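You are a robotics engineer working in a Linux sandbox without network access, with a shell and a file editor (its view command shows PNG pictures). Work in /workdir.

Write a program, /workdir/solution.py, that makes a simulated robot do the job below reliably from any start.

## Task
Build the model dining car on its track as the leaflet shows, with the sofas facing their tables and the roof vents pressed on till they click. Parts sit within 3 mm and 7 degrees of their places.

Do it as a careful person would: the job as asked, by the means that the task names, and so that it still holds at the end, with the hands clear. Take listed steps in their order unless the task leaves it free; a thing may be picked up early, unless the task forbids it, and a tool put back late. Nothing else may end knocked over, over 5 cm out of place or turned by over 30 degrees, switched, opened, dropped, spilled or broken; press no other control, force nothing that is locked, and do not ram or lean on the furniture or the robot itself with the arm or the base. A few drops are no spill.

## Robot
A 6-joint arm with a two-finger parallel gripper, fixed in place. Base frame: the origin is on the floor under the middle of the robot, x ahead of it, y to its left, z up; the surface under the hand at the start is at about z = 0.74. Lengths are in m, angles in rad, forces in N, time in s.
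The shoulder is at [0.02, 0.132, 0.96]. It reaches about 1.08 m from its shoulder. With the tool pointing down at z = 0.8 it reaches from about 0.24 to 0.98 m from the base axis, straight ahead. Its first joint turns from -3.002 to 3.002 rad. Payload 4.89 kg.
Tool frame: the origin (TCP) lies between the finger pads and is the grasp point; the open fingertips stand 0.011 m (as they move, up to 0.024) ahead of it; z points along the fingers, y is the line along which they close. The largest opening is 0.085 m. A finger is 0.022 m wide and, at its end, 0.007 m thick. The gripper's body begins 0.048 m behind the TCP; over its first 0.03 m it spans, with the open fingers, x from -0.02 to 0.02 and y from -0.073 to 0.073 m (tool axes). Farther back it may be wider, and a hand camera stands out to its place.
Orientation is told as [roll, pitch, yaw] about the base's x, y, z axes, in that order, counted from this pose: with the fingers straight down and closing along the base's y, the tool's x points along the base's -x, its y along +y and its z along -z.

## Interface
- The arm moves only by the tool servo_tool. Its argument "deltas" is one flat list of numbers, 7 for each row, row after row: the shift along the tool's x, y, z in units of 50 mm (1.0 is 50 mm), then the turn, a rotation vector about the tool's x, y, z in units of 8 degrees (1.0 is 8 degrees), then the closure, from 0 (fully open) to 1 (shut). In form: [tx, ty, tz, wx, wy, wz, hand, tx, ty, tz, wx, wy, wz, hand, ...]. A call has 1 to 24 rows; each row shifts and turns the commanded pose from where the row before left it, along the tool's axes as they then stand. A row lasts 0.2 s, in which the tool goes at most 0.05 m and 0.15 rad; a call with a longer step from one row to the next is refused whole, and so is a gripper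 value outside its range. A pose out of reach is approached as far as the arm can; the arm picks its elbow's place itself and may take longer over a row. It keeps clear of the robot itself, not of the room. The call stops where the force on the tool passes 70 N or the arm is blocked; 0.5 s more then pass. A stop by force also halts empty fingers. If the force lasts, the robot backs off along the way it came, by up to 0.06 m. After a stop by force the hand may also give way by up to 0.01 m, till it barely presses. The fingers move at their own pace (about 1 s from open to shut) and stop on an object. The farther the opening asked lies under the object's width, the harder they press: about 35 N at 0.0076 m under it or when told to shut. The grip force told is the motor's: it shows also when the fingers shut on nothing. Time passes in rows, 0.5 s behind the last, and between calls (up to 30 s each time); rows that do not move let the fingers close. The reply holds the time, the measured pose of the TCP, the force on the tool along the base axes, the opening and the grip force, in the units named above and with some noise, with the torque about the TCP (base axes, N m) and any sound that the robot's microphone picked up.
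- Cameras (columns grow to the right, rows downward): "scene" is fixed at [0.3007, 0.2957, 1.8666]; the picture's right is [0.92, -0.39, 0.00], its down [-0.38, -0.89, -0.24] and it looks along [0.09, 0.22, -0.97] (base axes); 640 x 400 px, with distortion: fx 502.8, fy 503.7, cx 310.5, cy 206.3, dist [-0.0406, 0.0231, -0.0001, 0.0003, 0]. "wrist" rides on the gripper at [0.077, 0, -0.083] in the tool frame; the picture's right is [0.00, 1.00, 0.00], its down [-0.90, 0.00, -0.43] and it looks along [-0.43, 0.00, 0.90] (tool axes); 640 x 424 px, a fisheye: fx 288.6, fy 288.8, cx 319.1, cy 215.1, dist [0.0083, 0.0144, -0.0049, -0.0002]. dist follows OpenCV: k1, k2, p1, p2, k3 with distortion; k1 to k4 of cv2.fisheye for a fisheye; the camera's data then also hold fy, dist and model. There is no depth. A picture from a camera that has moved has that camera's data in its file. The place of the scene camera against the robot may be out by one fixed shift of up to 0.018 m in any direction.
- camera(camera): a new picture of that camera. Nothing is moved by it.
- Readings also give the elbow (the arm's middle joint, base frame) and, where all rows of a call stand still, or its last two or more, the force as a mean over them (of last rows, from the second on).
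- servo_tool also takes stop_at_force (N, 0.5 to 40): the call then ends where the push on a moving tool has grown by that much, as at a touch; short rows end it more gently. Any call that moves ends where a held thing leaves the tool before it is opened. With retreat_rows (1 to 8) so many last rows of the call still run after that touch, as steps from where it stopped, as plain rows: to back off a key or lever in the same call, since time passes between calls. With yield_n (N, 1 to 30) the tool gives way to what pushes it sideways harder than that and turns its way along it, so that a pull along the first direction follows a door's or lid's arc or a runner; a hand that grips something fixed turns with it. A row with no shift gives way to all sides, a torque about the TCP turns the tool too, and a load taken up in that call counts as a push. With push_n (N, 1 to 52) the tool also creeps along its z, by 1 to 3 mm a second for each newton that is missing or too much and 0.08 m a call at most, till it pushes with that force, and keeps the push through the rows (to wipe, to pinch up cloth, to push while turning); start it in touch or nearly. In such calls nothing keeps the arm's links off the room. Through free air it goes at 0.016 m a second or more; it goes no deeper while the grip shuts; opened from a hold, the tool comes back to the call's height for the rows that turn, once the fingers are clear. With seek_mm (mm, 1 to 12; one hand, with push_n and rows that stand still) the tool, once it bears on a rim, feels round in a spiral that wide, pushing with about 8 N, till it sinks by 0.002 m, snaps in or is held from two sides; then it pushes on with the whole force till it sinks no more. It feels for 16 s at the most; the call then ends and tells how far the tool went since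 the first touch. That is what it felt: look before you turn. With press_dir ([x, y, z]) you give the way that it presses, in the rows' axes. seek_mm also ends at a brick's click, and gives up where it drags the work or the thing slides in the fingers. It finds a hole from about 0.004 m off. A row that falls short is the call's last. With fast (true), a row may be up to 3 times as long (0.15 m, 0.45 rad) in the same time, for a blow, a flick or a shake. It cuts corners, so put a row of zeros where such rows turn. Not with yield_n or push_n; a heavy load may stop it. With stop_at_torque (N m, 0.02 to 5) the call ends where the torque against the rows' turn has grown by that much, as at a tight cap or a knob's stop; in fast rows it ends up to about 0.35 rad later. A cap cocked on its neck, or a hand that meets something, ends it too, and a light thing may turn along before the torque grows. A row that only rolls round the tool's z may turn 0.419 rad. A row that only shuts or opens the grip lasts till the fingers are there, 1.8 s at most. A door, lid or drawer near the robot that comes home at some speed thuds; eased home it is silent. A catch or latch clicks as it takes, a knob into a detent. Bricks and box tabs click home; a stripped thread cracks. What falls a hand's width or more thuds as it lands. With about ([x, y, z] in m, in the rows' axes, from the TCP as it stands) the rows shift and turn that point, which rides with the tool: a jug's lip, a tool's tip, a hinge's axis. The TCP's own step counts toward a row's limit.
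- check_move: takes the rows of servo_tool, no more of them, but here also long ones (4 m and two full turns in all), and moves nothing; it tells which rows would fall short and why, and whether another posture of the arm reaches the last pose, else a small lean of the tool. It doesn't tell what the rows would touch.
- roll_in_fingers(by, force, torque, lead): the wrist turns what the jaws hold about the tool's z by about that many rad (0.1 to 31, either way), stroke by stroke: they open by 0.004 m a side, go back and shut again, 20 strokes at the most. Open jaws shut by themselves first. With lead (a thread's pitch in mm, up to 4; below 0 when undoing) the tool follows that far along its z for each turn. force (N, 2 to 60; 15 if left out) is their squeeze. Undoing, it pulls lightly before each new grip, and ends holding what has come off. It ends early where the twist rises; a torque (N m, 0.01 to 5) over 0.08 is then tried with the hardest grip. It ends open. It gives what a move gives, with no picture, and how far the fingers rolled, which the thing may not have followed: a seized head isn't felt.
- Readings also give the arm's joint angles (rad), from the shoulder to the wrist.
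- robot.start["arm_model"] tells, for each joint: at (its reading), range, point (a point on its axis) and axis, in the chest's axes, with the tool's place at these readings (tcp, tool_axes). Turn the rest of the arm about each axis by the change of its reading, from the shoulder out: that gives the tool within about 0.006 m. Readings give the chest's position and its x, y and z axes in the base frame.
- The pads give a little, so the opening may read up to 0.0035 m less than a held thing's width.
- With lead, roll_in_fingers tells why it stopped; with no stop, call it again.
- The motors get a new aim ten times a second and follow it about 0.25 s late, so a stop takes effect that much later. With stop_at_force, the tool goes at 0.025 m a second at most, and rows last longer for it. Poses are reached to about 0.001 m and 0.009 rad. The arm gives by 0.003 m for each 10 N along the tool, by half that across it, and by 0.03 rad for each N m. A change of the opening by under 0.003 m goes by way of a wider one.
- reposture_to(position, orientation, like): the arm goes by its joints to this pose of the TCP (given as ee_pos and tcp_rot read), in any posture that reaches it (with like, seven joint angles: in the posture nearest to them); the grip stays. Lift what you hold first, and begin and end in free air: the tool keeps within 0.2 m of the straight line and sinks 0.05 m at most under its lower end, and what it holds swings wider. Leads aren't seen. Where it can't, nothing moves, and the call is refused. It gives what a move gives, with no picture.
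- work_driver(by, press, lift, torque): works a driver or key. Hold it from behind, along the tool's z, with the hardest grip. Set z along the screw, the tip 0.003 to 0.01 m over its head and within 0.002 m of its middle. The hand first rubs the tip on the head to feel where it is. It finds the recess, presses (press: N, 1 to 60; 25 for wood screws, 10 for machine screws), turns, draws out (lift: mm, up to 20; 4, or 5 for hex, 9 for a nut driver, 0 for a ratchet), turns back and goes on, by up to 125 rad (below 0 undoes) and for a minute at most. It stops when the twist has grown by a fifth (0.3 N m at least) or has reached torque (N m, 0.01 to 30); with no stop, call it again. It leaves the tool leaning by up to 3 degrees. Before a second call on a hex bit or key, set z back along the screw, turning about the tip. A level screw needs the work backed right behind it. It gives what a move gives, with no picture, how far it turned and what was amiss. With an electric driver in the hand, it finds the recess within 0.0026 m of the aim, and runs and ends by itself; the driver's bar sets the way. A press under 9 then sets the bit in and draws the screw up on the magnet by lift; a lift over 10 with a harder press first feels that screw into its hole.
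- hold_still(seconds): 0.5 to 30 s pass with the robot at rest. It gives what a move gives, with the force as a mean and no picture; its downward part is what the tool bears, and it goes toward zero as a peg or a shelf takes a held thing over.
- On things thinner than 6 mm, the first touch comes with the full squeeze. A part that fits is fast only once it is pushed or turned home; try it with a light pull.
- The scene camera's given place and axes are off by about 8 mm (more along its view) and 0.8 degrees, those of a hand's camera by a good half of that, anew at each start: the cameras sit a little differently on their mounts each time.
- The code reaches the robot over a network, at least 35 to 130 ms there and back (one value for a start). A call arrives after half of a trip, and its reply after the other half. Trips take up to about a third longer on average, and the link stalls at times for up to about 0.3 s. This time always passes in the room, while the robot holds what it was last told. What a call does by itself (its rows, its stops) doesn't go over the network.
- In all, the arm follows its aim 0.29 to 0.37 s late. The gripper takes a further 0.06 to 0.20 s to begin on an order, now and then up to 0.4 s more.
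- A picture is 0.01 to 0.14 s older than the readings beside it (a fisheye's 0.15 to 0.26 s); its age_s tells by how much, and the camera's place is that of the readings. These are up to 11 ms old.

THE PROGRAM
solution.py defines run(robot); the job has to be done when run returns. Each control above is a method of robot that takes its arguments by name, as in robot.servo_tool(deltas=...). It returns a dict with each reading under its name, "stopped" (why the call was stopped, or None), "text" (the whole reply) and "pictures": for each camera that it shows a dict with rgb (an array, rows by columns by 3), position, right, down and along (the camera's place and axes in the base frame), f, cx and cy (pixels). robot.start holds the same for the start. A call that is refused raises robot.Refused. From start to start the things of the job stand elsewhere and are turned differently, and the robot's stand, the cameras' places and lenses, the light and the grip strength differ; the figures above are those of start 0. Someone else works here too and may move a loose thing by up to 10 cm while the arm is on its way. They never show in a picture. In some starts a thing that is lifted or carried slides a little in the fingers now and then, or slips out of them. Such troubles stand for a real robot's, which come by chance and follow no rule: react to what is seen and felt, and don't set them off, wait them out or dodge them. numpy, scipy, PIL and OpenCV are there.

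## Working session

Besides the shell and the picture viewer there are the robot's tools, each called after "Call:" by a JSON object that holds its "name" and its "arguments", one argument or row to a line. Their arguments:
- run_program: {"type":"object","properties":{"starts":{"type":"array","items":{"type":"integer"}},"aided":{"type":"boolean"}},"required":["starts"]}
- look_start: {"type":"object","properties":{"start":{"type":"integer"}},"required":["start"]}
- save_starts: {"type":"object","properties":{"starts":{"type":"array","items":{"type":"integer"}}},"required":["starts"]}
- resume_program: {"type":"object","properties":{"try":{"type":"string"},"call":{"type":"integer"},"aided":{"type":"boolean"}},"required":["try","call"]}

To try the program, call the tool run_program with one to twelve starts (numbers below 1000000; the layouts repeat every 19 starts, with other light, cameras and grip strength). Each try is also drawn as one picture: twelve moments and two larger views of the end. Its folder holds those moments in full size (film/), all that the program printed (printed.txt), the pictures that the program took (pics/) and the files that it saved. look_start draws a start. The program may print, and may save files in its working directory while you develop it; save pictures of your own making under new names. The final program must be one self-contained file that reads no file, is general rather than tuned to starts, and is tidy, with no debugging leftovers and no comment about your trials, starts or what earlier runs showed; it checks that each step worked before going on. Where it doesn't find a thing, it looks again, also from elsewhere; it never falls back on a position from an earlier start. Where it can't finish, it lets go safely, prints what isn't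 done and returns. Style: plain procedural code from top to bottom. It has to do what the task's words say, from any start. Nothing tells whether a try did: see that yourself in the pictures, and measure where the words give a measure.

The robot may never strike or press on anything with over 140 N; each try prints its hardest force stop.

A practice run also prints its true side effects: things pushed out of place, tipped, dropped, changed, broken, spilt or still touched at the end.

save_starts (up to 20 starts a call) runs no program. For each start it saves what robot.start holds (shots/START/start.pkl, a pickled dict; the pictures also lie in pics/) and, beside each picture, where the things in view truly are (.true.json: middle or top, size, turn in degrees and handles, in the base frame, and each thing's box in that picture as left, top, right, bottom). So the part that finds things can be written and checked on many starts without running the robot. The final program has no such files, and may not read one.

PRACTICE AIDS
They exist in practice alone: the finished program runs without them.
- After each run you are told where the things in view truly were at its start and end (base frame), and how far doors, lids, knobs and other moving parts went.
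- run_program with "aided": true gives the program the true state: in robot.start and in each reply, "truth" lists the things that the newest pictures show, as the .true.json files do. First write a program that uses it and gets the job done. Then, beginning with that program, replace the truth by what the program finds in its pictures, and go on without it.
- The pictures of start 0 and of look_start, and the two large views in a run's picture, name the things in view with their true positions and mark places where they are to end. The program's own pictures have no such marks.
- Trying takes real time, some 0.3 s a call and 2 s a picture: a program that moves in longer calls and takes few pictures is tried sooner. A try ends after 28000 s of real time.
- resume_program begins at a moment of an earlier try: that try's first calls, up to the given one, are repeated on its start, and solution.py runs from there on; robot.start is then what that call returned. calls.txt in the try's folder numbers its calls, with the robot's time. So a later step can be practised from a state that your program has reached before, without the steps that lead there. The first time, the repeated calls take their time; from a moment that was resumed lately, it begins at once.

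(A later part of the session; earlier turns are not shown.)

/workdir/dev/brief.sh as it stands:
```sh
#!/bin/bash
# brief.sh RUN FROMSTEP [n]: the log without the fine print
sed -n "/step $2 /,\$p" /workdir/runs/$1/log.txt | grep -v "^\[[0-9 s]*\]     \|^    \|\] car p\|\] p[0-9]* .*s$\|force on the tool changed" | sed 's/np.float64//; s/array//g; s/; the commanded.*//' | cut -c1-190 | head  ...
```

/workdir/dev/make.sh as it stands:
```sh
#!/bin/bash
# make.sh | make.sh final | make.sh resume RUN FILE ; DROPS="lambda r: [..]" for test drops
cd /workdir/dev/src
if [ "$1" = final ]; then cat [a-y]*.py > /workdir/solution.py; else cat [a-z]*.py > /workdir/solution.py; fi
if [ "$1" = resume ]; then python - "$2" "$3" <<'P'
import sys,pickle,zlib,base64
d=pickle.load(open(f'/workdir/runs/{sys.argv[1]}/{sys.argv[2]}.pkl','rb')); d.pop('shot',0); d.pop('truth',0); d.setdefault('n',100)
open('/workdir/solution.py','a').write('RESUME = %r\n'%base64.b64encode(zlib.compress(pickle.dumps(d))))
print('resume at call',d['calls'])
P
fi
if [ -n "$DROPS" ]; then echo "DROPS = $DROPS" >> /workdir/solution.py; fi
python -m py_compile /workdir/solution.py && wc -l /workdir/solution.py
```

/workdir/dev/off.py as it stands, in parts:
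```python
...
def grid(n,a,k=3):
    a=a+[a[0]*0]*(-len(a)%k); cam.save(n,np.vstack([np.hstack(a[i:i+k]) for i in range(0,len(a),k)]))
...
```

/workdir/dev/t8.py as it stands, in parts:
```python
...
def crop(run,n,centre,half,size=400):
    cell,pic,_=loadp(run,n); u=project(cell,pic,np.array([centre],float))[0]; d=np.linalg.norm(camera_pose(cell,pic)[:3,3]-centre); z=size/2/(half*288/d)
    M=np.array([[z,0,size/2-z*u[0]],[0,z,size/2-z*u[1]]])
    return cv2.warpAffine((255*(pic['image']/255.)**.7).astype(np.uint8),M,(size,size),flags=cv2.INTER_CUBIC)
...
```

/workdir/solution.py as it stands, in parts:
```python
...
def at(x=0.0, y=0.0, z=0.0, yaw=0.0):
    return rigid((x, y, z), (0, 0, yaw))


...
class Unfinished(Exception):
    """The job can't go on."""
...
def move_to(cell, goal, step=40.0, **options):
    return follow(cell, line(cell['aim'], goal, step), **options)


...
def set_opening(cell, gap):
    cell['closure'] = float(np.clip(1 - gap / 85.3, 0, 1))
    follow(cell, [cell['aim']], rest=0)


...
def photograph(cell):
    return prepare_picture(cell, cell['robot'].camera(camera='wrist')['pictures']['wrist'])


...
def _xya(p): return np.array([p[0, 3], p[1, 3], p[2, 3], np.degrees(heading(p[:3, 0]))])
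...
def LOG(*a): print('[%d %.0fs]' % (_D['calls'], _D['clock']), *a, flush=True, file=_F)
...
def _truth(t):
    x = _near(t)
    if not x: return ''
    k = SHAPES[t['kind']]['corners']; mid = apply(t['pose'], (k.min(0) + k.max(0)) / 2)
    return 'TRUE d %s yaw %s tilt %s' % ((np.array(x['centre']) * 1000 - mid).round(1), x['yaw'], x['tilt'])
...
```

```bash
cd /workdir; cat /tmp/v2.py; cat dev/t8.py | head -40; cat dev/t_loc.py; cat dev/off.py
```

```text
exec(open('/workdir/dev/off.py').read())
def raw(run,n):
    c,p,_=loadp(run,n); im=(255*(p['image']/255.)**.65).astype(np.uint8); cv2.putText(im,f'{run[4:]} p{n}',(10,20),0,.6,(255,255,0),2); return im
if __name__=='__main__':
    grid('/tmp/a.png',[raw(sys.argv[1]+'_start'+a.split(':')[0],int(a.split(':')[1])) for a in sys.argv[2:]],3)
exec(open('/workdir/dev/off.py').read())
def crop(run,n,centre,half,size=400):
    cell,pic,_=loadp(run,n); u=project(cell,pic,np.array([centre],float))[0]; d=np.linalg.norm(camera_pose(cell,pic)[:3,3]-centre); z=size/2/(half*288/d)
    M=np.array([[z,0,size/2-z*u[0]],[0,z,size/2-z*u[1]]])
    return cv2.warpAffine((255*(pic['image']/255.)**.7).astype(np.uint8),M,(size,size),flags=cv2.INTER_CUBIC)
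if __name__=='__main__':
    ims=[crop('020_start2',n,(369,586,755),50) for n in (39,40,41,43)]+[crop('020_start2',n,(231,458,750),40) for n in (46,47,48,53)]
    ims+=[crop('020_start18',n,(278,832,762),170) for n in (95,96,97,98)]
    grid('/tmp/a.png',ims,4)
# re-run locate's computing on recorded LOCATE pictures: t_loc.py [kind=..] RUNGLOB...
exec(open('/workdir/dev/t_l2.py').read().split("if __name__")[0])
import re,multiprocessing as mp,os
OPTIONS=[]; _j=judged
def judged(*a):
    OPTIONS.append(_j(*a)); return OPTIONS[-1]
def tilt(p): return np.degrees(np.arccos(np.clip(p[2,2],-1,1)))
def one(a):
  try:
    run,kind,n0,n1,last,old=a; t0=time.time(); last=at(*last[:3],np.radians(last[3]))
    cell,views,spot,tr,raw=load_set(run,kind,n0)
    OPTIONS.clear(); t=best_fit(cell,views,kind,last,likely_poses(cell,views,kind,spot))
    k=SHAPES[kind]['corners']; M=(k.min(0)+k.max(0))/2; mid=apply(t['pose'],M)
    x=min(tr,key=lambda x:np.linalg.norm(np.array(x['centre'])*1000-mid),default=None)
    if not x: return None
    d=np.array(x['centre'])*1000-mid; ok=np.linalg.norm(d)<3.2 and abs(tilt(t['pose'])-x['tilt'])<6
    other=[o for o in OPTIONS if all(np.linalg.norm(turn_of(inverse(o['pose'])@q))>0.5 for q in twins_of(kind,t['pose']))]
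    o=max(other,key=lambda o:o['score'])
    return '%s %s %-7s p%03d %.2f %s tilt %3.0f/%3d d %s next %.2f old %s %.0fs'%('ok ' if ok else 'BAD',run[1:].replace('start',''),kind,n0,t['score'],'',tilt(t['pose']),x['tilt'],d.round(1),o['score'],old,time.time()-t0)
  except Exception as e: return 'ERR %s %s %r'%(a[0],a[2],e)
jobs=[]; kinds=[a[5:].split(',') for a in sys.argv if a.startswith('kind=')]
for run in sorted(r.split('/')[-1] for a in sys.argv[1:] for r in glob.glob('/workdir/runs/'+a)):
    kind=None; seen=[]
    for l in open(f'/workdir/runs/{run}/log.txt'):
        if m:=re.search(r'===== step \d+ (\w+)',l): kind=m[1]
        if m:=re.search(r'LOCATE p(\d+)-(\d+) \d+s \[(.*?)\] -> (.*)',l):
            last=np.array(m[3].split(),float)
            if any(k==kind and np.linalg.norm(last[:2]-q[:2])<15 for k,q in seen) or kinds and kind not in kinds[0] or sum(k==kind for k,q in seen)>2 or abs(last[2]-740)<1 and 'None' in l: continue
            seen.append((kind,last)); o=re.search(r"'tilt (\d+)', np.float64\((\d.\d\d)",m[4])
            jobs.append((run,kind,int(m[1]),int(m[2]),last,o and '/'.join(o.groups())))
if __name__=='__main__':
    with mp.Pool(2) as P:
        for r in P.imap(one,sorted(jobs,key=lambda j:j[1])):
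            if r: print(r,flush=True)
# offline helpers: loads the program's source into this namespace
import sys,time,glob,pickle,json; sys.path.insert(0,'/workdir/dev')
for _f in sorted(glob.glob('/workdir/dev/src/[a-y]*.py')): exec(compile(open(_f).read(),_f,'exec'))
import cam
np.set_printoptions(precision=2,suppress=True,linewidth=200)
FIX0=rigid((.12,.29,-6.45),(-2.4e-3,-6.37e-3,3.44e-3))
def toolof(r):
    t=at(*np.array(r['ee_pos'])*1000); t[:3,:3]=Rotation.from_euler('xyz',r['tcp_rot']).as_matrix()@np.diag([-1,1,-1]); return t
MOUNT=rigid((77,0,-83),np.array([-348.6,-348.8,1543.8])/1000)
def newcell(r,fix=np.eye(4),gap=85): return {'mount':MOUNT,'held':None,'tool':toolof(r),'gap':gap,'camera fix':fix,'table':740.,'things':[],'table tone':np.array([-.2,-.35,4.4])}
COL=np.array([(0,0,0),(0,110,0),(70,70,70),(150,150,150),(255,255,255),(230,190,130),(120,60,20),(0,60,255),(200,0,255),(255,230,0),(255,0,0)],np.uint8)
def draw(cell,pic,things,z=1,im=None,col=(0,255,255)):
    if im is None: im=cv2.resize((255*(pic['image']/255.)**.65).astype(np.uint8),None,fx=z,fy=z,interpolation=cv2.INTER_CUBIC)
    for t in things:
        p,_,_=visible_edges(SHAPES[t['kind']]['solids'],apply(inverse(t['pose']),camera_pose(cell,pic)[:3,3]))
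        for u in (project(cell,pic,apply(t['pose'],p))+.5)*z-.5: cv2.circle(im,(int(u[0]*16),int(u[1]*16)),8+2*z,col,-1,cv2.LINE_AA,4)
    return im
def grid(n,a,k=3):
    a=a+[a[0]*0]*(-len(a)%k); cam.save(n,np.vstack([np.hstack(a[i:i+k]) for i in range(0,len(a),k)]))
def xya(p): return np.array([p[0,3],p[1,3],p[2,3],np.degrees(heading(p[:3,0]))])
KIND={'bogie':'bogie','carriage floor':'floor','model sofa':'sofa','model table':'table','model counter':'counter','carriage end':'end','window wall':'wall','carriage roof':'roof','roof vent':'vent'}
def loadp(run,n):
    d=pickle.load(open(glob.glob(f'/workdir/runs/{run}/p{n:03d}.pkl')[0],'rb')); d['shot']['rgb']=cv2.imdecode(d['shot']['rgb'],1); cell=d['cell']; cell['truth']=d['truth']; cell['calls']=d['calls']; cell.setdefault('mount',MOUNT)
    return cell,prepare_picture(cell,d['shot']),d['shot']
def v6(p): return np.r_[p[:3,3],turn_of(p)*1000]
def errdraw(cell,pic,thing,pose=None,z=3,box=None,size=600):
    pose=thing['pose'] if pose is None else pose
    e=find_edges(cell,pic,thing,pose,1.5); r,_=edge_errors(cell,e,pose,pose); uv=project(cell,pic,apply(pose,e['points']))
    ctr=(uv.min(0)+uv.max(0))/2 if box is None else np.array(box)
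    if z is None: z=size/(np.ptp(uv,axis=0).max()+24)
    M=np.array([[z,0,size/2-z*ctr[0]],[0,z,size/2-z*ctr[1]]])
    im=cv2.warpAffine((255*(pic['image']/255.)**.6).astype(np.uint8),M,(size,size),flags=cv2.INTER_CUBIC)
    for u,x,w in zip(uv,r,e['weights']):
        p=M@[*u,1]; cv2.circle(im,(int(p[0]*16),int(p[1]*16)),20,(0,0,255) if w<0.1 else (0,255,255) if abs(x)<0.4 else (255,0,0),-1,cv2.LINE_AA,4)
    return im
```

```bash
cd /workdir; dev/brief.sh 025_start54 12 140 | cut -c1-230
```

```text
[363 815s] ===== step 12 wall (0, 23.55, 53, 0) real 1030
[375 840s] found wall [658.14 394.15 746.61  94.15] tilt 0 TRUE d [ 0.9  0.9 -0.4] yaw -86.0 tilt 0
[375 840s] grip of 20 0.1s ('fit', [-266.0, -0.0], 4, 15, ([ 0.  ,  0.  , 55.19]), 'cost 1.2', 'stretch 609')
[383 855s] pick p078 gap 3.8 F [-0.14 -0.21  0.16] [-0.02  0.    0.6   0.   -0.    0.  ] TRUE d [ 0.6  0.9 -0.4] yaw -86.0 tilt 0
[384 858s] TEST DROP wall [621.72 236.47 816.31 -87.93] track [-136.85   57.63   75.7 ]
[386 860s] MISHAP wall it slipped out of the fingers (next t17) tool [622.38 237.24 872.   -87.93] line ['insert', 'travel', 'partial', 'set_opening', 'g', 'g', 'follow', 'note_reading', 'no
[402 900s] LOCATE p081-084 126s [622.32 237.37 816.21 -87.93] -> (([633.28, 236.02, 744.  ,  88.62]), 'tilt 56', (1.3674176206096575), 'TRUE d [ 0.3  1.3 -1.8] yaw -92.0 tilt 58')
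[402 900s] found wall [633.28 236.02 744.    88.62] tilt 56 TRUE d [ 0.3  1.3 -1.8] yaw -92.0 tilt 58
[402 900s] grip of 88 0.5s ('SHIFT', [88.0, -1.0], 7, 18, ([-58.  ,  18.16,  46.  ]), 'cost 1.3', 'stretch 651')
[403 929s]   at [641.98 240.84 975.5  -27.71] [-208.    9.] F [-0.05  0.1   0.02] gap 17.5 True
[404 934s]   at [614.38 295.54 797.6  -91.08] [88. -1.] F [ 0.27  0.34 -0.61] gap 17.5 True
[406 935s]   at [616.78 295.54 796.5  -91.59] [88. -1.] F [-0.13  0.11  0.27] gap 17.5 True
[407 937s]   at [609.18 296.24 783.3  -92.11] [87. -1.] F [ 0.01 -0.34  0.03] gap 17.5 True
[408 939s]   at [608.48 295.34 784.2  -92.11] [87. -1.] F [0.08 0.05 0.04] gap 17.5 True
[409 940s]   at [607.78 295.84 784.3  -92.11] [87. -1.] F [ 0.09 -0.15  0.14] gap 17.5 True
[410 941s]   at [607.78 295.84 784.3  -91.71] [88. -1.] F [ 0.02 -0.09  0.05] gap 7.6 True
[410 941s] pick p085 gap 7.6 F [ 0.02 -0.09  0.05] [-0.05  0.    0.49  0.   -0.77  0.  ] TRUE d [-0.3  0.7 -0.8] yaw -91.0 tilt 56
[410 941s] way out [-2.59  9.66  0.  ]
[411 944s] DRAWN OUT [ 16.13 -10.69   1.54]
[415 956s] set down [676.64 324.87 763.3  -85.86] tilt 90 track [-225.22  112.61   22.69]
[434 999s] p091 [655. 292. 975. -62.] 4.0s +roof(672,53,85|1.42) -roof(658,57,89|1.48)
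[434 999s] LOCATE p088-091 85s [676.64 324.87 763.3  -85.86] -> (([661.59, 324.77, 768.57,  96.4 ]), 'tilt 122', (1.5423662682213077), 'TRUE d [ 1.3  0.6 -1.3] yaw -84.0 tilt 120')
[434 999s] found wall [661.59 324.77 768.57  96.4 ] tilt 122 TRUE d [ 1.3  0.6 -1.3] yaw -84.0 tilt 120
[434 999s] grip of 88 0.4s ('SHIFT', [-84.0, 0.0], 20, 31, ([ 0.  , 18.02, 10.  ]), 'cost -2.1', 'stretch 449')
[435 1026s]   at [654.98 292.34 975.1  -61.97] [-242.    9.] F [ 0.01  0.03 -0.12] gap 31.3 True
[437 1035s]   at [632.98 319.84 790.8   96.41] [-84.  -0.] F [-0.04  0.27  0.13] gap 31.3 True
[438 1036s]   at [636.38 321.94 792.7   96.41] [-83.   0.] F [ 0.19 -0.34  0.02] gap 31.3 True
[440 1038s]   at [634.68 322.74 791.7   96.41] [-83.   0.] F [-0.06 -0.02  0.09] gap 31.3 True
[441 1040s]   at [642.68 324.44 779.4   96.41] [-83.   0.] F [0.2  0.15 0.  ] gap 31.3 True
[442 1041s]   at [642.68 324.44 779.4   96.41] [-83.   0.] F [ 0.   -0.06  0.12] gap 31.3 True
[443 1042s]   at [641.98 323.54 778.5   96.41] [-83.   0.] F [0.1  0.23 0.11] gap 31.3 True
[444 1044s]   at [641.58 322.74 778.4   96.41] [-83.   0.] F [-0.05 -0.15  0.05] gap 31.3 True
[445 1045s]   at [642.68 323.04 778.6   96.52] [-84.  -0.] F [-0.22  0.28  0.12] gap 31.3 True
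[446 1046s]   at [642.68 323.14 778.7   96.52] [-84.  -0.] F [ 0.02 -0.26 -0.01] gap 21.2 True
[446 1046s] pick p092 gap 21.2 F [ 0.02 -0.26 -0.01] [-0.07  0.    0.23  0.   -5.46  0.  ] TRUE d [ 2.1  0.3 -1.3] yaw -84.0 tilt 120
[451 1058s] set down [675.59 325.16 765.87 -85.83] tilt 90 track [-225.51  111.56   25.26]
[469 1098s] LOCATE p095-098 84s [675.59 325.16 765.87 -85.83] -> (([660.44, 324.44, 767.82,  96.44]), 'tilt 121', (1.5336112598877847), 'TRUE d [ 0.6 -0.1 -1. ] yaw -84.0 tilt 119')
[469 1098s] found wall [660.44 324.44 767.82  96.44] tilt 121 TRUE d [ 0.6 -0.1 -1. ] yaw -84.0 tilt 119
[469 1098s] grip of 88 0.5s ('SHIFT', [-84.0, 0.0], 20, 31, ([ 0.  , 18.02, 10.  ]), 'cost -3.6', 'stretch 450')
[470 1126s]   at [658.98 294.74 974.7  -50.74] [-231.    9.] F [-0.05  0.11 -0.08] gap 31.2 True
[472 1136s]   at [633.28 320.94 790.7   96.52] [-83.  -0.] F [ 0.09 -0.15 -0.08] gap 31.2 True
[474 1138s]   at [633.98 322.04 791.7   96.52] [-83.  -0.] F [ 0.02  0.02 -0.22] gap 31.2 True
[475 1140s]   at [642.98 323.64 779.8   96.52] [-83.  -0.] F [-0.07  0.19  0.05] gap 31.2 True
[476 1141s]   at [642.48 322.94 778.7   96.52] [-83.  -0.] F [ 0.13 -0.1   0.38] gap 31.2 True
[477 1143s]   at [642.48 323.04 778.7   96.52] [-84.  -0.] F [ 0.03 -0.14 -0.02] gap 20.9 True
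[477 1143s] pick p099 gap 20.9 F [ 0.03 -0.14 -0.02] [-0.41  0.    0.38  0.   -3.81  0.  ] TRUE d [ 2.1  0.8 -1. ] yaw -84.0 tilt 120
[481 1154s] set down [676.56 325.91 765.74 -85.89] tilt 90 track [-226.26  112.53   25.13]
[497 1191s] LOCATE p102-105 55s [676.56 325.91 765.74 -85.89] -> (([660.07, 324.54, 767.68,  96.43]), 'tilt 121', (1.5474308654903175), 'TRUE d [ 1.1  0.9 -1. ] yaw -84.0 tilt 119')
[497 1191s] found wall [660.07 324.54 767.68  96.43] tilt 121 TRUE d [ 1.1  0.9 -1. ] yaw -84.0 tilt 119
[497 1191s] grip of 88 0.2s ('SHIFT', [-84.0, 0.0], 20, 31, ([ 0.  , 18.02, 10.  ]), 'cost -3.6', 'stretch 451')
[498 1216s]   at [665.78 307.24 974.6  -21.69] [-202.    9.] F [-0.03  0.08 -0.09] gap 30.8 True
[501 1228s]   at [634.58 322.34 790.4   96.69] [-83.   0.] F [0.4  0.07 0.04] gap 30.8 True
[503 1230s]   at [633.88 322.64 792.3   96.18] [-84.   0.] F [-0.14  0.05 -0.08] gap 30.8 True
[504 1232s]   at [641.38 323.24 778.4   96.18] [-84.   0.] F [-0.16  0.01 -0.22] gap 30.8 True
[505 1234s]   at [641.38 323.24 778.4   96.18] [-84.   0.] F [ 0.05 -0.13  0.16] gap 20.9 True
[505 1234s] pick p106 gap 20.9 F [ 0.05 -0.13  0.16] [-0.38  0.    0.63  0.    0.05  0.  ] TRUE d [ 1.4  0.5 -1. ] yaw -84.0 tilt 119
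[509 1245s] set down [676.35 324.28 765.42 -85.77] tilt 90 track [-224.62  112.31   24.82]
[528 1286s] LOCATE p109-112 58s [676.35 324.28 765.42 -85.77] -> (([657.6 , 322.72, 765.99,  96.44]), 'tilt 119', (1.5342796996943286), 'TRUE d [ 1.   0.7 -1.1] yaw -84.0 tilt 117')
[528 1286s] found wall [657.6  322.72 765.99  96.44] tilt 119 TRUE d [ 1.   0.7 -1.1] yaw -84.0 tilt 117
[528 1286s] grip of 88 0.1s ('SHIFT', [-84.0, -0.0], 20, 31, ([ 0.  , 18.02, 10.  ]), 'cost -1.1', 'stretch 453')
[529 1308s]   at [650.88 294.24 974.8  -56.87] [-237.    9.] F [-0.07  0.02 -0.13] gap 30.9 True
[531 1317s]   at [632.68 320.94 793.1   96.52] [-83.   0.] F [0.34 0.01 0.05] gap 30.9 True
[532 1318s]   at [632.48 320.64 791.1   96.52] [-83.   0.] F [0.12 0.06 0.08] gap 30.9 True
[534 1320s]   at [632.48 320.64 791.2   96.52] [-83.   0.] F [-0.15  0.05 -0.22] gap 30.9 True
[535 1322s]   at [640.08 321.04 777.8   96.52] [-83.   0.] F [ 0.43 -0.07  0.02] gap 30.3 True
[536 1323s]   at [639.98 321.24 776.8   96.  ] [-84.   0.] F [-0.21  0.18 -0.11] gap 21.1 True
[536 1323s] pick p113 gap 21.1 F [-0.21  0.18 -0.11] [-0.15  0.   -0.13  0.    4.38  0.  ] TRUE d [ 1.2  0.4 -1.1] yaw -84.0 tilt 117
[540 1334s] set down [676.04 324.89 766.25 -86.11] tilt 90 track [-225.24  112.     25.64]
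[556 1371s] LOCATE p116-119 51s [676.04 324.89 766.25 -86.11] -> (([657.24, 323.43, 766.41,  96.46]), 'tilt 119', (1.5108442089365495), 'TRUE d [ 1.3  1.  -1.4] yaw -84.0 tilt 116')
[556 1371s] found wall [657.24 323.43 766.41  96.46] tilt 119 TRUE d [ 1.3  1.  -1.4] yaw -84.0 tilt 116
[556 1371s] grip of 88 0.2s ('SHIFT', [-84.0, -0.0], 20, 31, ([ 0.  , 18.02, 10.  ]), 'cost -2.1', 'stretch 453')
[557 1393s]   at [651.88 292.44 974.2  -56.58] [-237.    9.] F [-0.01  0.14  0.05] gap 30.6 True
[559 1403s]   at [633.18 319.64 793.7   96.69] [-83.  -0.] F [ 0.53  0.24 -0.3 ] gap 30.6 True
[560 1404s]   at [631.28 320.64 791.8   96.69] [-83.  -0.] F [-0.17 -0.37  0.01] gap 30.6 True
[562 1405s]   at [631.48 320.64 790.9   96.18] [-84.  -0.] F [-0.16  0.39  0.25] gap 30.6 True
[563 1408s]   at [639.48 321.94 776.2   96.18] [-84.  -0.] F [ 0.23 -0.06 -0.34] gap 30.6 True
[564 1409s]   at [639.38 322.04 777.2   96.18] [-84.  -0.] F [ 0.08 -0.1   0.03] gap 30.6 True
[565 1410s]   at [639.38 322.04 777.2   96.29] [-84.   0.] F [-0.11 -0.19  0.23] gap 20.9 True
[565 1410s] pick p120 gap 20.9 F [-0.11 -0.19  0.23] [-0.28  0.   -0.06  0.    4.95  0.  ] TRUE d [ 1.7  0.6 -1.4] yaw -84.0 tilt 117
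[570 1422s] set down [675.96 324.84 766.13 -85.6 ] tilt 90 track [-225.18  111.92   25.53]
[587 1460s] p126 [668. 308. 974. -22.] 1.2s +roof(671,53,85|1.30) -roof(671,54,85|1.42)
[587 1460s] LOCATE p123-126 40s [675.96 324.84 766.13 -85.6 ] -> (([660.67, 323.74, 768.06,  96.43]), 'tilt 121', (1.5235769708554108), 'TRUE d [ 1.4  0.7 -1.2] yaw -84.0 tilt 119')
[587 1460s] found wall [660.67 323.74 768.06  96.43] tilt 121 TRUE d [ 1.4  0.7 -1.2] yaw -84.0 tilt 119
[587 1460s] grip of 88 0.1s ('SHIFT', [-83.0, 0.0], 20, 31, ([ 0.  , 18.02, 10.  ]), 'cost -4.1', 'stretch 450')
[588 1479s]   at [668.28 307.54 973.8  -21.69] [-202.    9.] F [0.   0.03 0.03] gap 31.1 True
[591 1492s]   at [634.78 320.84 792.4   96.41] [-84.   0.] F [ 0.12 -0.21  0.14] gap 31.1 True
[593 1494s]   at [633.68 321.34 792.6   96.41] [-84.   0.] F [ 0.2   0.22 -0.12] gap 31.1 True
[594 1496s]   at [643.08 320.84 779.5   95.89] [-84.   0.] F [-0.1   0.03 -0.36] gap 31.1 True
[595 1498s]   at [642.48 321.84 778.    95.89] [-84.   0.] F [ 0.09 -0.04  0.05] gap 31.1 True
[596 1499s]   at [642.48 321.84 778.1   96.  ] [-84.   0.] F [ 0.13 -0.22 -0.04] gap 21.2 True
[596 1499s] pick p127 gap 21.2 F [ 0.13 -0.22 -0.04] [ 0.13  0.   -0.11  0.    0.98  0.  ] TRUE d [ 1.7  0.4 -1.2] yaw -84.0 tilt 119
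[600 1509s] set down [676.44 324.74 766.19 -85.66] tilt 90 track [-225.09  112.41   25.58]
[619 1550s] LOCATE p130-133 53s [676.44 324.74 766.19 -85.66] -> (([657.09, 323.35, 765.84,  96.44]), 'tilt 118', (1.527671858269006), 'TRUE d [ 0.6  0.1 -1. ] yaw -84.0 tilt 116')
[619 1550s] found wall [657.09 323.35 765.84  96.44] tilt 118 TRUE d [ 0.6  0.1 -1. ] yaw -84.0 tilt 116
[619 1550s] grip of 88 0.1s ('SHIFT', [-84.0, 0.0], 20, 31, ([ 0.  , 18.02, 10.  ]), 'cost -1.2', 'stretch 454')
[620 1569s]   at [655.08 295.24 975.   -51.03] [-231.    9.] F [0.18 0.   0.01] gap 31.1 True
[622 1579s]   at [631.58 321.34 791.    96.52] [-83.  -0.] F [ 0.01  0.   -0.46] gap 31.1 True
[624 1580s]   at [631.58 321.34 791.    96.52] [-83.  -0.] F [0.2  0.17 0.17] gap 31.1 True
[625 1583s]   at [640.48 320.54 777.5   96.52] [-83.  -0.] F [ 0.06 -0.15 -0.25] gap 31.1 True
[626 1584s]   at [639.78 322.44 777.4   96.23] [-84.   0.] F [ 0.09 -0.58  0.19] gap 31.1 True
[627 1585s]   at [639.68 322.34 777.5   96.23] [-84.   0.] F [-0.27 -0.19  0.16] gap 20.7 True
[627 1585s] pick p134 gap 20.7 F [-0.27 -0.19  0.16] [-0.64  0.    0.51  0.    2.52  0.  ] TRUE d [ 1.6 -0.2 -1. ] yaw -84.0 tilt 117
[631 1596s] set down [676.48 325.3  765.51 -85.83] tilt 90 track [-225.65  112.44   24.91]
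[647 1634s] LOCATE p137-140 42s [676.48 325.3  765.51 -85.83] -> (([657.68, 324.19, 766.5 ,  96.45]), 'tilt 119', (1.4857787553709976), 'TRUE d [ 0.8  0.2 -1.4] yaw -84.0 tilt 117')
[647 1634s] found wall [657.68 324.19 766.5   96.45] tilt 119 TRUE d [ 0.8  0.2 -1.4] yaw -84.0 tilt 117
[647 1634s] grip of 88 0.2s ('SHIFT', [-84.0, -0.0], 20, 31, ([ 0.  , 18.02, 10.  ]), 'cost -1.8', 'stretch 453')
[648 1656s]   at [650.28 293.34 973.9  -61.4 ] [-241.    9.] F [-0.13  0.14 -0.01] gap 31.2 True
[650 1667s]   at [633.48 322.44 790.8   96.46] [-84.  -0.] F [-0.04 -0.09 -0.39] gap 31.2 True
[651 1668s]   at [632.98 321.24 791.6   96.46] [-84.  -0.] F [-0.04  0.09  0.24] gap 31.2 True
[653 1670s]   at [631.98 321.94 791.6   96.46] [-84.  -0.] F [-0.15 -0.25  0.15] gap 31.2 True
[654 1672s]   at [638.38 323.14 778.3   96.46] [-84.  -0.] F [-0.16  0.31 -0.03] gap 31.2 True
[655 1674s]   at [640.08 322.04 777.3   96.46] [-84.  -0.] F [ 0.11 -0.01 -0.14] gap 31.2 True
[656 1675s]   at [639.78 322.34 777.4   96.12] [-84.   0.] F [-0.34 -0.07  0.04] gap 21.0 True
[656 1675s] pick p141 gap 21.0 F [-0.34 -0.07  0.04] [0.11 0.   0.14 0.   4.56 0.  ] TRUE d [ 2.1 -0.1 -1.4] yaw -84.0 tilt 117
[660 1685s] set down [675.91 324.89 765.86 -86.11] tilt 90 track [-225.23  111.87   25.26]
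[677 1724s] p147 [668. 307. 974. -23.] 1.0s +roof(671,53,85|1.28) -roof(673,54,86|1.30)
[677 1724s] LOCATE p144-147 43s [675.91 324.89 765.86 -86.11] -> (([660.25, 323.97, 767.94,  96.43]), 'tilt 121', (1.5450541674907123), 'TRUE d [ 0.8  0.4 -1.1] yaw -84.0 tilt 119')
[677 1724s] found wall [660.25 323.97 767.94  96.43] tilt 121 TRUE d [ 0.8  0.4 -1.1] yaw -84.0 tilt 119
[677 1724s] grip of 88 0.2s ('SHIFT', [-84.0, 0.0], 20, 31, ([ 0.  , 18.02, 10.  ]), 'cost -3.9', 'stretch 450')
[678 1748s]   at [667.88 307.24 973.8  -23.47] [-203.    9.] F [0.15 0.27 0.13] gap 30.7 True
[680 1759s]   at [635.08 323.24 793.5   96.29] [-84.   0.] F [ 0.32  0.3  -0.23] gap 30.7 True
[681 1760s]   at [634.78 320.94 792.6   96.29] [-84.   0.] F [-0.37  0.11 -0.23] gap 30.7 True
[683 1762s]   at [632.58 321.14 792.3   96.29] [-84.   0.] F [-0.16  0.18  0.23] gap 30.7 True
[684 1764s]   at [640.98 321.54 778.5   96.29] [-84.   0.] F [-0.24 -0.06  0.28] gap 30.7 True
[685 1765s]   at [640.98 321.54 778.5   96.29] [-84.   0.] F [-0.28  0.06  0.19] gap 30.7 True
[686 1766s]   at [640.98 321.54 778.5   96.29] [-84.   0.] F [-0.09  0.02 -0.06] gap 30.7 True
[687 1768s]   at [640.98 321.54 778.5   96.29] [-84.   0.] F [-0.11 -0.01  0.36] gap 30.7 True
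[688 1769s]   at [641.78 321.04 778.2   96.29] [-84.   0.] F [-0.02  0.24 -0.4 ] gap 30.7 True
[689 1770s]   at [641.68 321.04 778.3   96.29] [-84.   0.] F [0.15 0.12 0.18] gap 20.7 True
[689 1770s] pick p148 gap 20.7 F [0.15 0.12 0.18] [ 0.96  0.    0.32  0.   -0.36  0.  ] TRUE d [ 2.3  0.4 -1.1] yaw -84.0 tilt 119
[693 1780s] set down [676.06 326.16 765.63 -86.12] tilt 90 track [-226.51  112.02   25.03]
[710 1819s] p154 [663. 302. 975. -44.] 0.7s -vent(609,-149,0|1.37)
[710 1819s] LOCATE p151-154 44s [676.06 326.16 765.63 -86.12] -> (([661.56, 326.09, 768.6 ,  96.49]), 'tilt 122', (1.5477045283150703), 'TRUE d [ 1.3  0.3 -1.5] yaw -84.0 tilt 120')
[710 1819s] found wall [661.56 326.09 768.6   96.49] tilt 122 TRUE d [ 1.3  0.3 -1.5] yaw -84.0 tilt 120
[710 1819s] grip of 88 0.1s ('SHIFT', [-83.0, 0.0], 20, 31, ([ 0.  , 18.02, 10.  ]), 'cost -1.9', 'stretch 450')
[711 1842s]   at [662.78 301.74 975.5  -44.27] [-224.    9.] F [-0.05 -0.05  0.06] gap 31.0 True
[713 1852s]   at [635.38 322.94 792.6   96.69] [-83.  -0.] F [ 0.37  0.38 -0.17] gap 31.0 True
[715 1854s]   at [634.68 323.64 792.6   96.18] [-84.  -0.] F [-0.2  -0.14 -0.2 ] gap 31.0 True
[716 1856s]   at [642.08 324.74 779.    96.18] [-84.  -0.] F [-0.12 -0.12 -0.4 ] gap 31.0 True
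[717 1857s]   at [642.08 324.74 779.    96.18] [-84.  -0.] F [-0.24 -0.1  -0.07] gap 31.0 True
```

```bash
cd /workdir; export OMP_NUM_THREADS=1; cat > /tmp/c.py <<'E'
exec(open('/workdir/dev/t8.py').read().split("if __name__")[0])
ims=[crop('025_start54',n,(660,324,755),170) for n in (88,89,90,91)]+[crop('025_start54',n,(650,324,755),60) for n in (89,90,91,92)]
ims+=[crop('025_start43',n,(445,643,748),22) for n in (124,125,126,127)]
grid('/tmp/a.png',ims,4)
E
python /tmp/c.py; ls runs/025_start54/ | head -30; grep -n "rack" runs/025_start54/log.txt | head
```

```text
calls.txt
film
film.png
log.txt
p001.pkl
p002.pkl
p003.pkl
p004.pkl
p005.pkl
p006.pkl
p007.pkl
p008.pkl
p009.pkl
p010.pkl
p011.pkl
p012.pkl
p013.pkl
p014.pkl
p015.pkl
p016.pkl
p017.pkl
p018.pkl
p019.pkl
p020.pkl
p021.pkl
p022.pkl
p023.pkl
p024.pkl
p025.pkl
p026.pkl
3:[31 69s] p011 [ 734.  100. 1046. -172.] 2.4s +leaflet(798,107,-96|0.81) +rack(683,395,94|1.72)
9:    empty_rack [683.51 395.75 740.61  94.13] 1.87 True
21:    track [564.17  99.59 740.61 -89.97] 1.78 True
69:[117 270s] TEST DROP floor [566.08 100.35 805.11  89.93] track [-0.76  1.92 64.5 ]
148:[252 569s] set down [443.68 118.89 740.51 -89.7 ] tilt 0 track [ -19.37 -120.48   -0.1 ]
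231:[384 858s] TEST DROP wall [621.72 236.47 816.31 -87.93] track [-136.85   57.63   75.7 ]
252:[415 956s] set down [676.64 324.87 763.3  -85.86] tilt 90 track [-225.22  112.61   22.69]
273:[451 1058s] set down [675.59 325.16 765.87 -85.83] tilt 90 track [-225.51  111.56   25.26]
290:[481 1154s] set down [676.56 325.91 765.74 -85.89] tilt 90 track [-226.26  112.53   25.13]
306:[509 1245s] set down [676.35 324.28 765.42 -85.77] tilt 90 track [-224.62  112.31   24.82]
```

View /tmp/a.png

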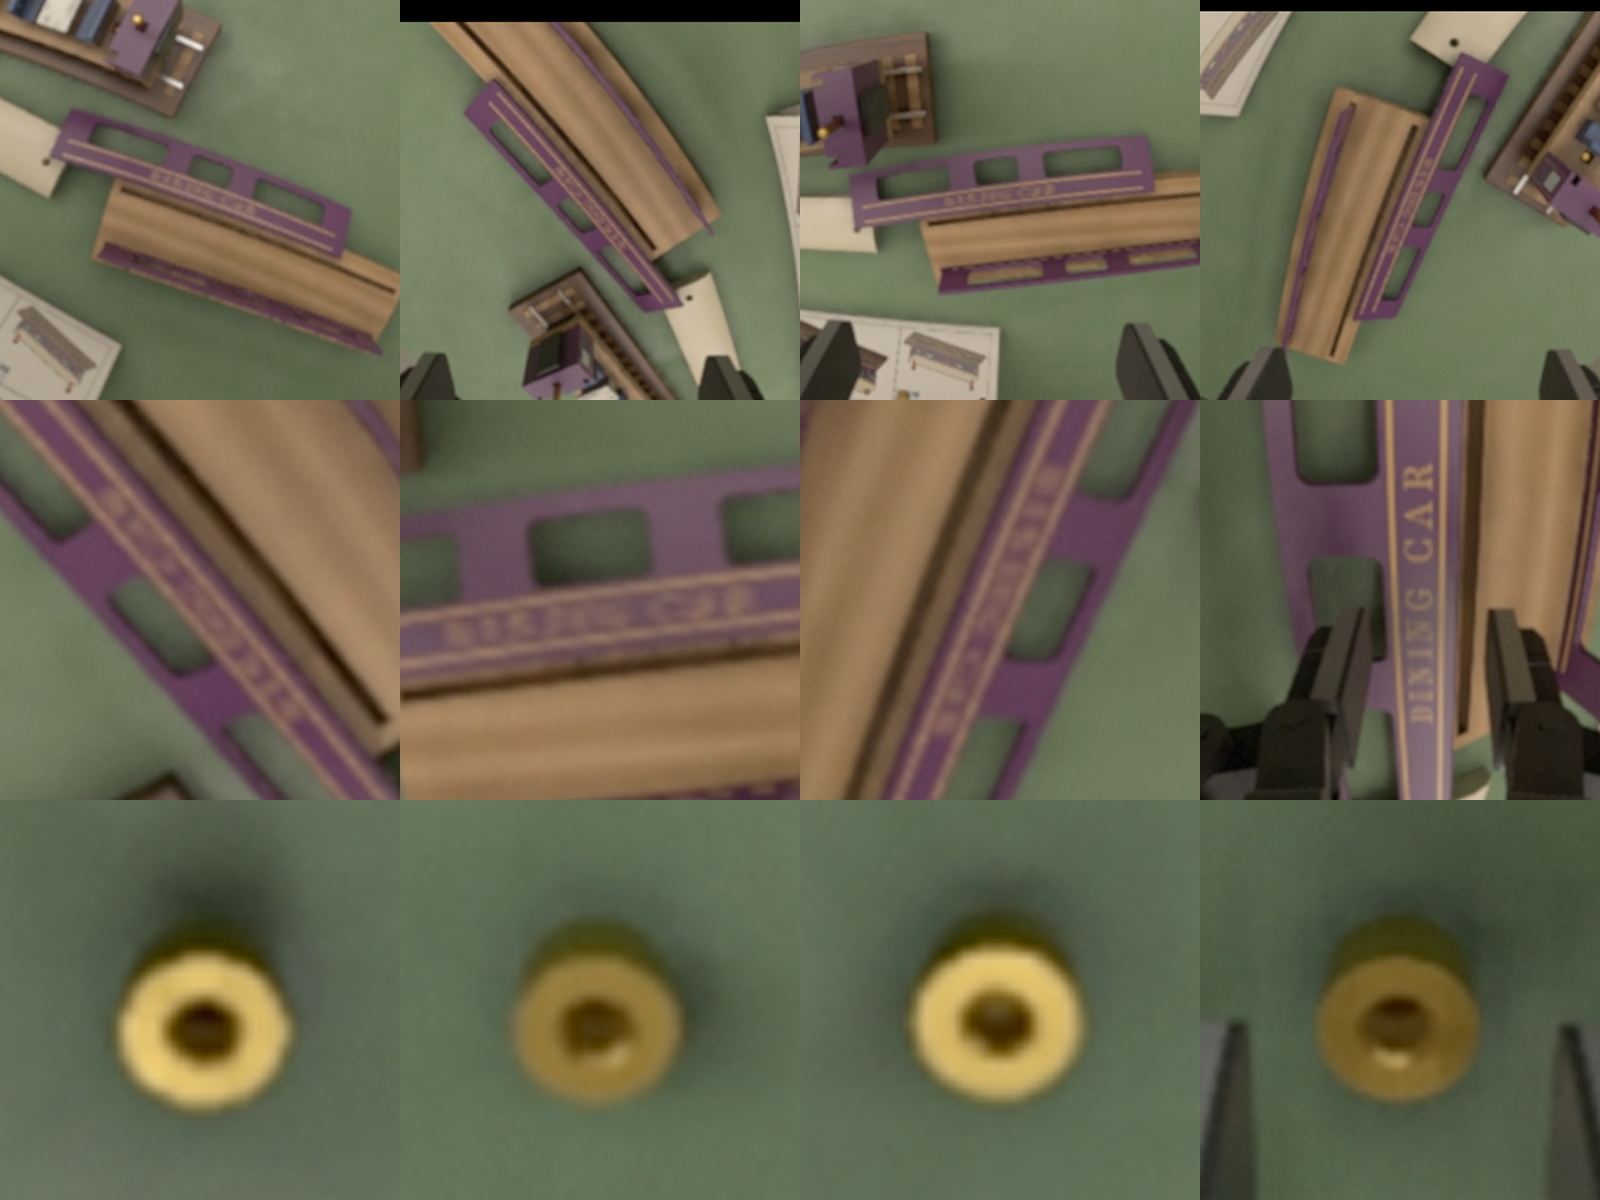

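```bash
cd /workdir; python - <<'E'
import glob,re
for f in sorted(glob.glob('runs/0[12]*/log.txt')):
    L=open(f).read().split('\n'); kind=None
    rack=[l for l in L if 'empty_rack' in l][:1]
    for i,l in enumerate(L):
        if m:=re.search(r'===== step \d+ (\w+)',l): kind=m[1]
        if kind=='wall' and 'set down' in l:
            g=[x for x in L[:i] if 'grip of' in x][-1]; p=[x for x in L[:i] if '] pick' in x][-1]; n=[x for x in L[i:] if '] found' in x][:1]
            import numpy as np
            r=np.array(re.search(r'\[(.*?)\]',rack[0])[1].split(),float); s=np.array(re.search(r'set down \[(.*?)\]',l)[1].split(),float)
            a=np.radians(r[3]); R=np.array([[np.cos(a),np.sin(a)],[-np.sin(a),np.cos(a)]])
            e=np.array(re.search(r'wall \[(.*?)\]',n[0])[1].split(),float) if n else s
            print(f.split('/')[1], re.search(r"\], ([\d.]+), ",g)[1], re.search(r'array\(\[(.*?)\]',g)[1], re.search(r'gap [\d.]+',p)[0],'| set',(R@(s[:2]-r[:2])).round(1),round(s[2]-r[2],1),round(s[3]-r[3])%180,'| then',(R@(e[:2]-r[:2])).round(1),round(e[2]-r[2],1),n[0].split('tilt')[-1] if n else '')
E
```

```text
023_start3 4  0.  ,  0.  , 60.79 gap 49.6 | set [70.3 14.5] 22.1 0 | then [70.5 13.6] 21.5  90
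023_start3 4  0.  ,  0.  , 60.79 gap 49.0 | set [-69.1  12.2] 21.3 0 | then [-69.1  11.5] 21.5  90
024_start20 4  0.  ,  0.  , 55.19 gap 3.4 | set [ 0.2 24.2] 5.9 0 | then [  0.2 -24.9] 6.0  0
024_start20 4  0.  ,  0.  , 55.19 gap 3.5 | set [ 1.3 26.3] 24.8 0 | then [ 4. 29.] 48.1  5
024_start21 49.6 -28.  ,  19.64,  24.8  gap 49.5 | set [-70.3  11.3] 22.3 0 | then [-69.7  11. ] 21.5  90
024_start28 49.6 -56.  ,  19.64,  24.8  gap 49.8 | set [-70.5  12.3] 22.5 0 | then [-70.8  12.2] 21.5  90
024_start28 4  0.  ,  0.  , 60.79 gap 4.2 | set [-0.4 24.5] 7.0 0 | then [ 0.3 24.3] 5.4  0
024_start32 49.6  0.  , 19.64, 24.8  gap 49.0 | set [-0.3 12.3] 22.5 0 | then [-0.4 11.5] 21.5  90
024_start33 49.6 56.  , 19.64, 24.8  gap 49.4 | set [-1.108e+02  1.000e-01] 22.3 90 | then [-1.108e+02  1.000e-01] 22.3 
024_start36 49.6  0.  , 19.64, 24.8  gap 50.0 | set [-70.3  12.1] 21.6 0 | then [-70.8  12.3] 21.5  90
024_start36 4  0.  ,  0.  , 60.79 gap 4.1 | set [ -0.3 -26. ] 8.4 0 | then [ -1.6 -25.1] 5.1  5
024_start36 4  0.  ,  0.  , 55.19 gap 3.5 | set [ -0.6 -25.6] 7.6 0 | then [ -0.4 -25.9] 5.2  0
024_start36 4  0.  ,  0.  , 55.19 gap 3.7 | set [ -0.2 -24.7] 5.4 0 | then [ -0.4 -24.7] 4.6  0
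024_start36 4  0.  ,  0.  , 55.19 gap 3.7 | set [ -0.1 -25.5] 4.5 0 | then [ -0.4 -25.1] 5.1  4
024_start36 4  0.  ,  0.  , 55.19 gap 3.6 | set [ -0.4 -25.8] 8.8 0 | then [ -0.8 -25.7] 5.0  0
024_start36 4  0.  ,  0.  , 55.19 gap 3.5 | set [  0.3 -25.8] 4.9 0 | then [  0.1 -25. ] 5.2  5
024_start36 4  0.  ,  0.  , 55.19 gap 3.8 | set [  0.7 -24.5] 5.4 0 | then [  0.5 -24.5] 4.8  0
024_start36 4  0.  ,  0.  , 55.19 gap 3.4 | set [  0.2 -24.5] 5.3 0 | then [ -0.3 -24.2] 5.2  0
024_start36 4  0.  ,  0.  , 55.19 gap 3.6 | set [  1.2 -25.3] 5.0 0 | then [  0.5 -25.5] 5.0  0
024_start36 4  0.  ,  0.  , 55.19 gap 3.4 | set [  0.7 -24.9] 8.2 0 | then [ -0.2 -24.8] 5.3  0
024_start36 4  0.  ,  0.  , 55.19 gap 3.7 | set [  0.7 -25.7] 5.1 0 | then [  1.1 -25.7] 5.0  0
024_start36 4  0.  ,  0.  , 55.19 gap 3.4 | set [  0.7 -25.8] 19.8 0 | then [  0.7 -25.8] 19.8 
025_start41 49.6 -28.  ,  14.84,  24.8  gap 49.7 | set [-69.6  12.4] 23.3 0 | then [-70.   13.1] 20.8  90
025_start42 49.6  0.  , 19.64, 24.8  gap 49.6 | set [ 0.5 12.4] 21.9 0 | then [ 0.5 11.8] 20.9  90
025_start43 7 -58.  ,  18.16,  46.   gap 7.5 | set [-0.4 12.6] 22.2 0 | then [-0.8 13.1] 21.3  90
025_start46 49.6  0.  , 14.84, 24.8  gap 49.7 | set [-69.6  12.4] 25.0 0 | then [-70.4  12.2] 21.1  90
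025_start47 49.6  0.  , 19.64, 24.8  gap 49.5 | set [-69.5  11.8] 21.5 0 | then [-69.4  11.3] 21.0  90
025_start48 49.6  0.  , 19.64, 24.8  gap 49.3 | set [ 0.7 12. ] 21.8 0 | then [ 0.7 11.4] 20.7  90
025_start54 7 -58.  ,  18.16,  46.   gap 7.6 | set [-70.2  12. ] 22.7 0 | then [-69.2  27. ] 28.0  120
025_start54 20  0.  , 18.02, 10.   gap 21.2 | set [-69.8  13. ] 25.3 0 | then [-69.5  28.1] 27.2  119
025_start54 20  0.  , 18.02, 10.   gap 20.9 | set [-69.2  12. ] 25.1 0 | then [-69.3  28.5] 27.1  119
025_start54 20  0.  , 18.02, 10.   gap 20.9 | set [-70.8  12.3] 24.8 0 | then [-71.   31.1] 25.4  117
025_start54 20  0.  , 18.02, 10.   gap 21.1 | set [-70.1  12.6] 25.6 0 | then [-70.2  31.4] 25.8  116
025_start54 20  0.  , 18.02, 10.   gap 20.9 | set [-70.2  12.6] 25.5 0 | then [-70.2  28. ] 27.4  119
025_start54 20  0.  , 18.02, 10.   gap 21.2 | set [-70.3  12.2] 25.6 0 | then [-70.3  31.6] 25.2  116
025_start54 20  0.  , 18.02, 10.   gap 20.7 | set [-69.8  12.1] 24.9 0 | then [-69.5  30.9] 25.9  117
025_start54 20  0.  , 18.02, 10.   gap 21.0 | set [-70.1  12.7] 25.2 0 | then [-69.9  28.4] 27.3  119
025_start54 20  0.  , 18.02, 10.   gap 20.7 | set [-68.9  12.4] 25.0 0 | then [-67.9  26.9] 28.0  120
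025_start54 20  0.  , 18.02, 10.   gap 20.7 | set [-71.3  12.5] 24.9 0 | then [-70.8  28.9] 26.6  118
025_start54 20  0.  , 18.02, 10.   gap 20.8 | set [-69.2  12.3] 25.1 0 | then [-68.4  31.1] 25.4  116
025_start54 20  0.  , 18.02, 10.   gap 21.0 | set [-69.4  12.7] 24.8 0 | then [-69.4  12.7] 24.8 
025_start57 7  0.  , 18.16, 46.   gap 7.5 | set [-69.6  11.9] 22.7 0 | then [-67.7  25.9] 25.0  117
025_start57 20  0.  , 18.02, 10.   gap 20.6 | set [-69.9  13.3] 25.8 0 | then [-70.9  22.9] 26.4  119
025_start57 20 -58.  ,  18.02,  10.   gap 21.0 | set [-70.1  12.4] 24.4 0 | then [-69.5  24.4] 25.4  118
025_start57 20  0.  , 18.02, 10.   gap 21.0 | set [-70.2  12.3] 25.3 0 | then [-71.   23.9] 26.1  118
025_start57 20  0.  , 18.02, 10.   gap 20.8 | set [-70.1  12.3] 25.5 0 | then [-69.   25.2] 25.8  118
025_start57 20  0.  , 18.02, 10.   gap 20.7 | set [-69.7  12.3] 24.7 0 | then [-70.1  22.2] 29.6  122
025_start57 20  0.  , 18.02, 10.   gap 20.8 | set [-70.2  12.5] 25.8 0 | then [-71.2  24.8] 26.9  120
025_start57 20  0.  , 18.02, 10.   gap 21.2 | set [-69.8  12.1] 24.7 0 | then [-70.4  25.4] 26.6  119
025_start57 20  0.  , 18.02, 10.   gap 20.7 | set [-70.1  12.3] 25.5 0 | then [-70.1   7.1] 21.1  90
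```

```bash
cd /workdir; sed -n '445,453p' runs/025_start54/calls.txt | cut -c1-600; sed -n '/^\[446 /,/^\[469 /p' runs/025_start54/log.txt | cut -c1-250; ls runs/025_start54/t*.pkl | tail -20 | tr '\n' ' '; ls runs/025_start54/film
```

```text
445 1044.9 s servo_tool
446 1046.2 s servo_tool
447 1050.0 s servo_tool
448 1051.3 s servo_tool
449 1054.5 s servo_tool
450 1055.7 s servo_tool
451 1058.0 s servo_tool
452 1062.0 s servo_tool
453 1063.3 s servo_tool
[446 1046s]   at [642.68 323.14 778.7   96.52] [-84.  -0.] F [ 0.02 -0.26 -0.01] gap 21.2 True
[446 1046s] pick p092 gap 21.2 F [ 0.02 -0.26 -0.01] [-0.07  0.    0.23  0.   -5.46  0.  ] TRUE d [ 2.1  0.3 -1.3] yaw -84.0 tilt 120
[449 1054s] STOPPED stopped in row 13: the force on the tool changed by as much as was asked; the commanded pose now lies on the row's line, as far along as the tool got [-0.4, -0.4, -0.6]
[451 1058s] set down [675.59 325.16 765.87 -85.83] tilt 90 track [-225.51  111.56   25.26]
[455 1065s] car p093 end [-0.11 -0.21 -2.67] floor [ 0.08 -0.23  1.29]
[459 1074s] car p094 end [0.09 0.23 1.92] floor [-0.21  0.08 -1.73]
[469 1098s] p098 [659. 295. 975. -51.] 1.5s
runs/025_start54/t10.pkl runs/025_start54/t11.pkl runs/025_start54/t12.pkl runs/025_start54/t13.pkl runs/025_start54/t14.pkl runs/025_start54/t15.pkl runs/025_start54/t16.pkl runs/025_start54/t17.pkl runs/025_start54/t18.pkl runs/025_start54/t19.pkl runs/025_start54/t20.pkl runs/025_start54/t21.pkl runs/025_start54/t22.pkl runs/025_start54/t23.pkl runs/025_start54/t24.pkl runs/025_start54/t25.pkl runs/025_start54/t26.pkl runs/025_start54/t27.pkl runs/025_start54/t28.pkl runs/025_start54/t29.pkl 00_0s.png
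01_68s.png
02_114s.png
03_200s.png
04_319s.png
05_506s.png
06_700s.png
07_980s.png
08_1216s.png
09_1498s.png
10_1759s.png
11_2055s.png
```

```bash
cd /workdir; dev/make.sh resume 025_start54 t18; cat >> solution.py <<'E'
def let_go(cell):
    photograph(cell); LOG('before', _xya(cell['tool']), cell['gap'], cell['force'], _truth(cell['held']))
    held, cell['held'] = cell['held'], None
    set_opening(cell, held['grip']['width'] + 9)
    photograph(cell); LOG('opened', _xya(cell['tool']), cell['gap'], cell['force'], _truth(held))
    for _ in range(4):
        move_to(cell, cell['aim'] @ at(z=-6), step=10)
        photograph(cell); LOG('up', _xya(cell['tool']), cell['gap'], cell['force'], _truth(held))
    raise Unfinished('experiment')
E
```

```text
resume at call 415
1778 /workdir/solution.py
```

Call:
{"name": "resume_program", "arguments": {
  "try": "025_start54",
  "call": 415,
  "aided": true
}}

```text
start 54: the program ran to its end; ended at 1087 s after 48 calls; force stops 1, the hardest at 70 N; side effects: none; picture: runs/026_start54/film.png
truly, at the start (base frame, m): bogie middle [0.504, 0.443, 0.755], turned -97.0 degrees; bogie middle [0.444, -0.228, 0.755], turned -114.0 degrees; carriage floor middle [0.459, 0.08, 0.781], turned -85.0 degrees; model sofa middle [0.506, 0.347, 0.754], turned 115.0 degrees; model sofa middle [0.39, 0.27, 0.754], turned -40.0 degrees; model sofa middle [0.572, -0.309, 0.754], turned -51.0 degrees; model sofa middle [0.428, -0.134, 0.754], turned 70.0 degrees; model table middle [0.447, 0.355, 0.75], turned -164.0 degrees; model table middle [0.38, 0.075, 0.75], turned -127.0 degrees; model counter middle [0.437, 0.537, 0.759], turned -1.0 degrees; carriage end middle [0.483, -0.322, 0.765], turned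 25.0 degrees; carriage end middle [0.635, -0.222, 0.765], turned -174.0 degrees; window wall middle [0.659, 0.395, 0.771], turned -86.0 degrees; window wall middle [0.709, 0.398, 0.771], turned -86.0 degrees; carriage roof middle [0.659, 0.057, 0.748], turned -91.0 degrees; roof vent middle [0.697, -0.139, 0.747], turned 70.0 degrees
truly, at the end (base frame, m): bogie middle [0.504, 0.443, 0.755], turned -97.0 degrees; bogie middle [0.47, -0.238, 0.755], turned -128.0 degrees; carriage floor middle [0.459, 0.08, 0.781], turned -85.0 degrees; model sofa middle [0.506, 0.347, 0.754], turned 115.0 degrees; model sofa middle [0.39, 0.27, 0.754], turned -40.0 degrees; model sofa middle [0.587, -0.278, 0.754], turned -48.0 degrees; model table middle [0.447, 0.355, 0.75], turned -164.0 degrees; model table middle [0.38, 0.075, 0.75], turned -127.0 degrees; model counter middle [0.437, 0.537, 0.759], turned -1.0 degrees; carriage end middle [0.492, -0.277, 0.765], turned 119.0 degrees; carriage end middle [0.635, -0.222, 0.765], turned -174.0 degrees; window wall middle [0.659, 0.394, 0.771], turned 94.0 degrees; window wall middle [0.709, 0.398, 0.771], turned -86.0 degrees; carriage roof middle [0.659, 0.057, 0.748], turned -91.0 degrees; roof vent middle [0.697, -0.139, 0.747], turned 70.0 degrees; slotted rack middle [0.684, 0.397, 0.75], turned -86.0 degrees
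The wall: the arm did not get to where it had to go.
The wall: it did not come to bear on the ends.
Not finished experiment
```

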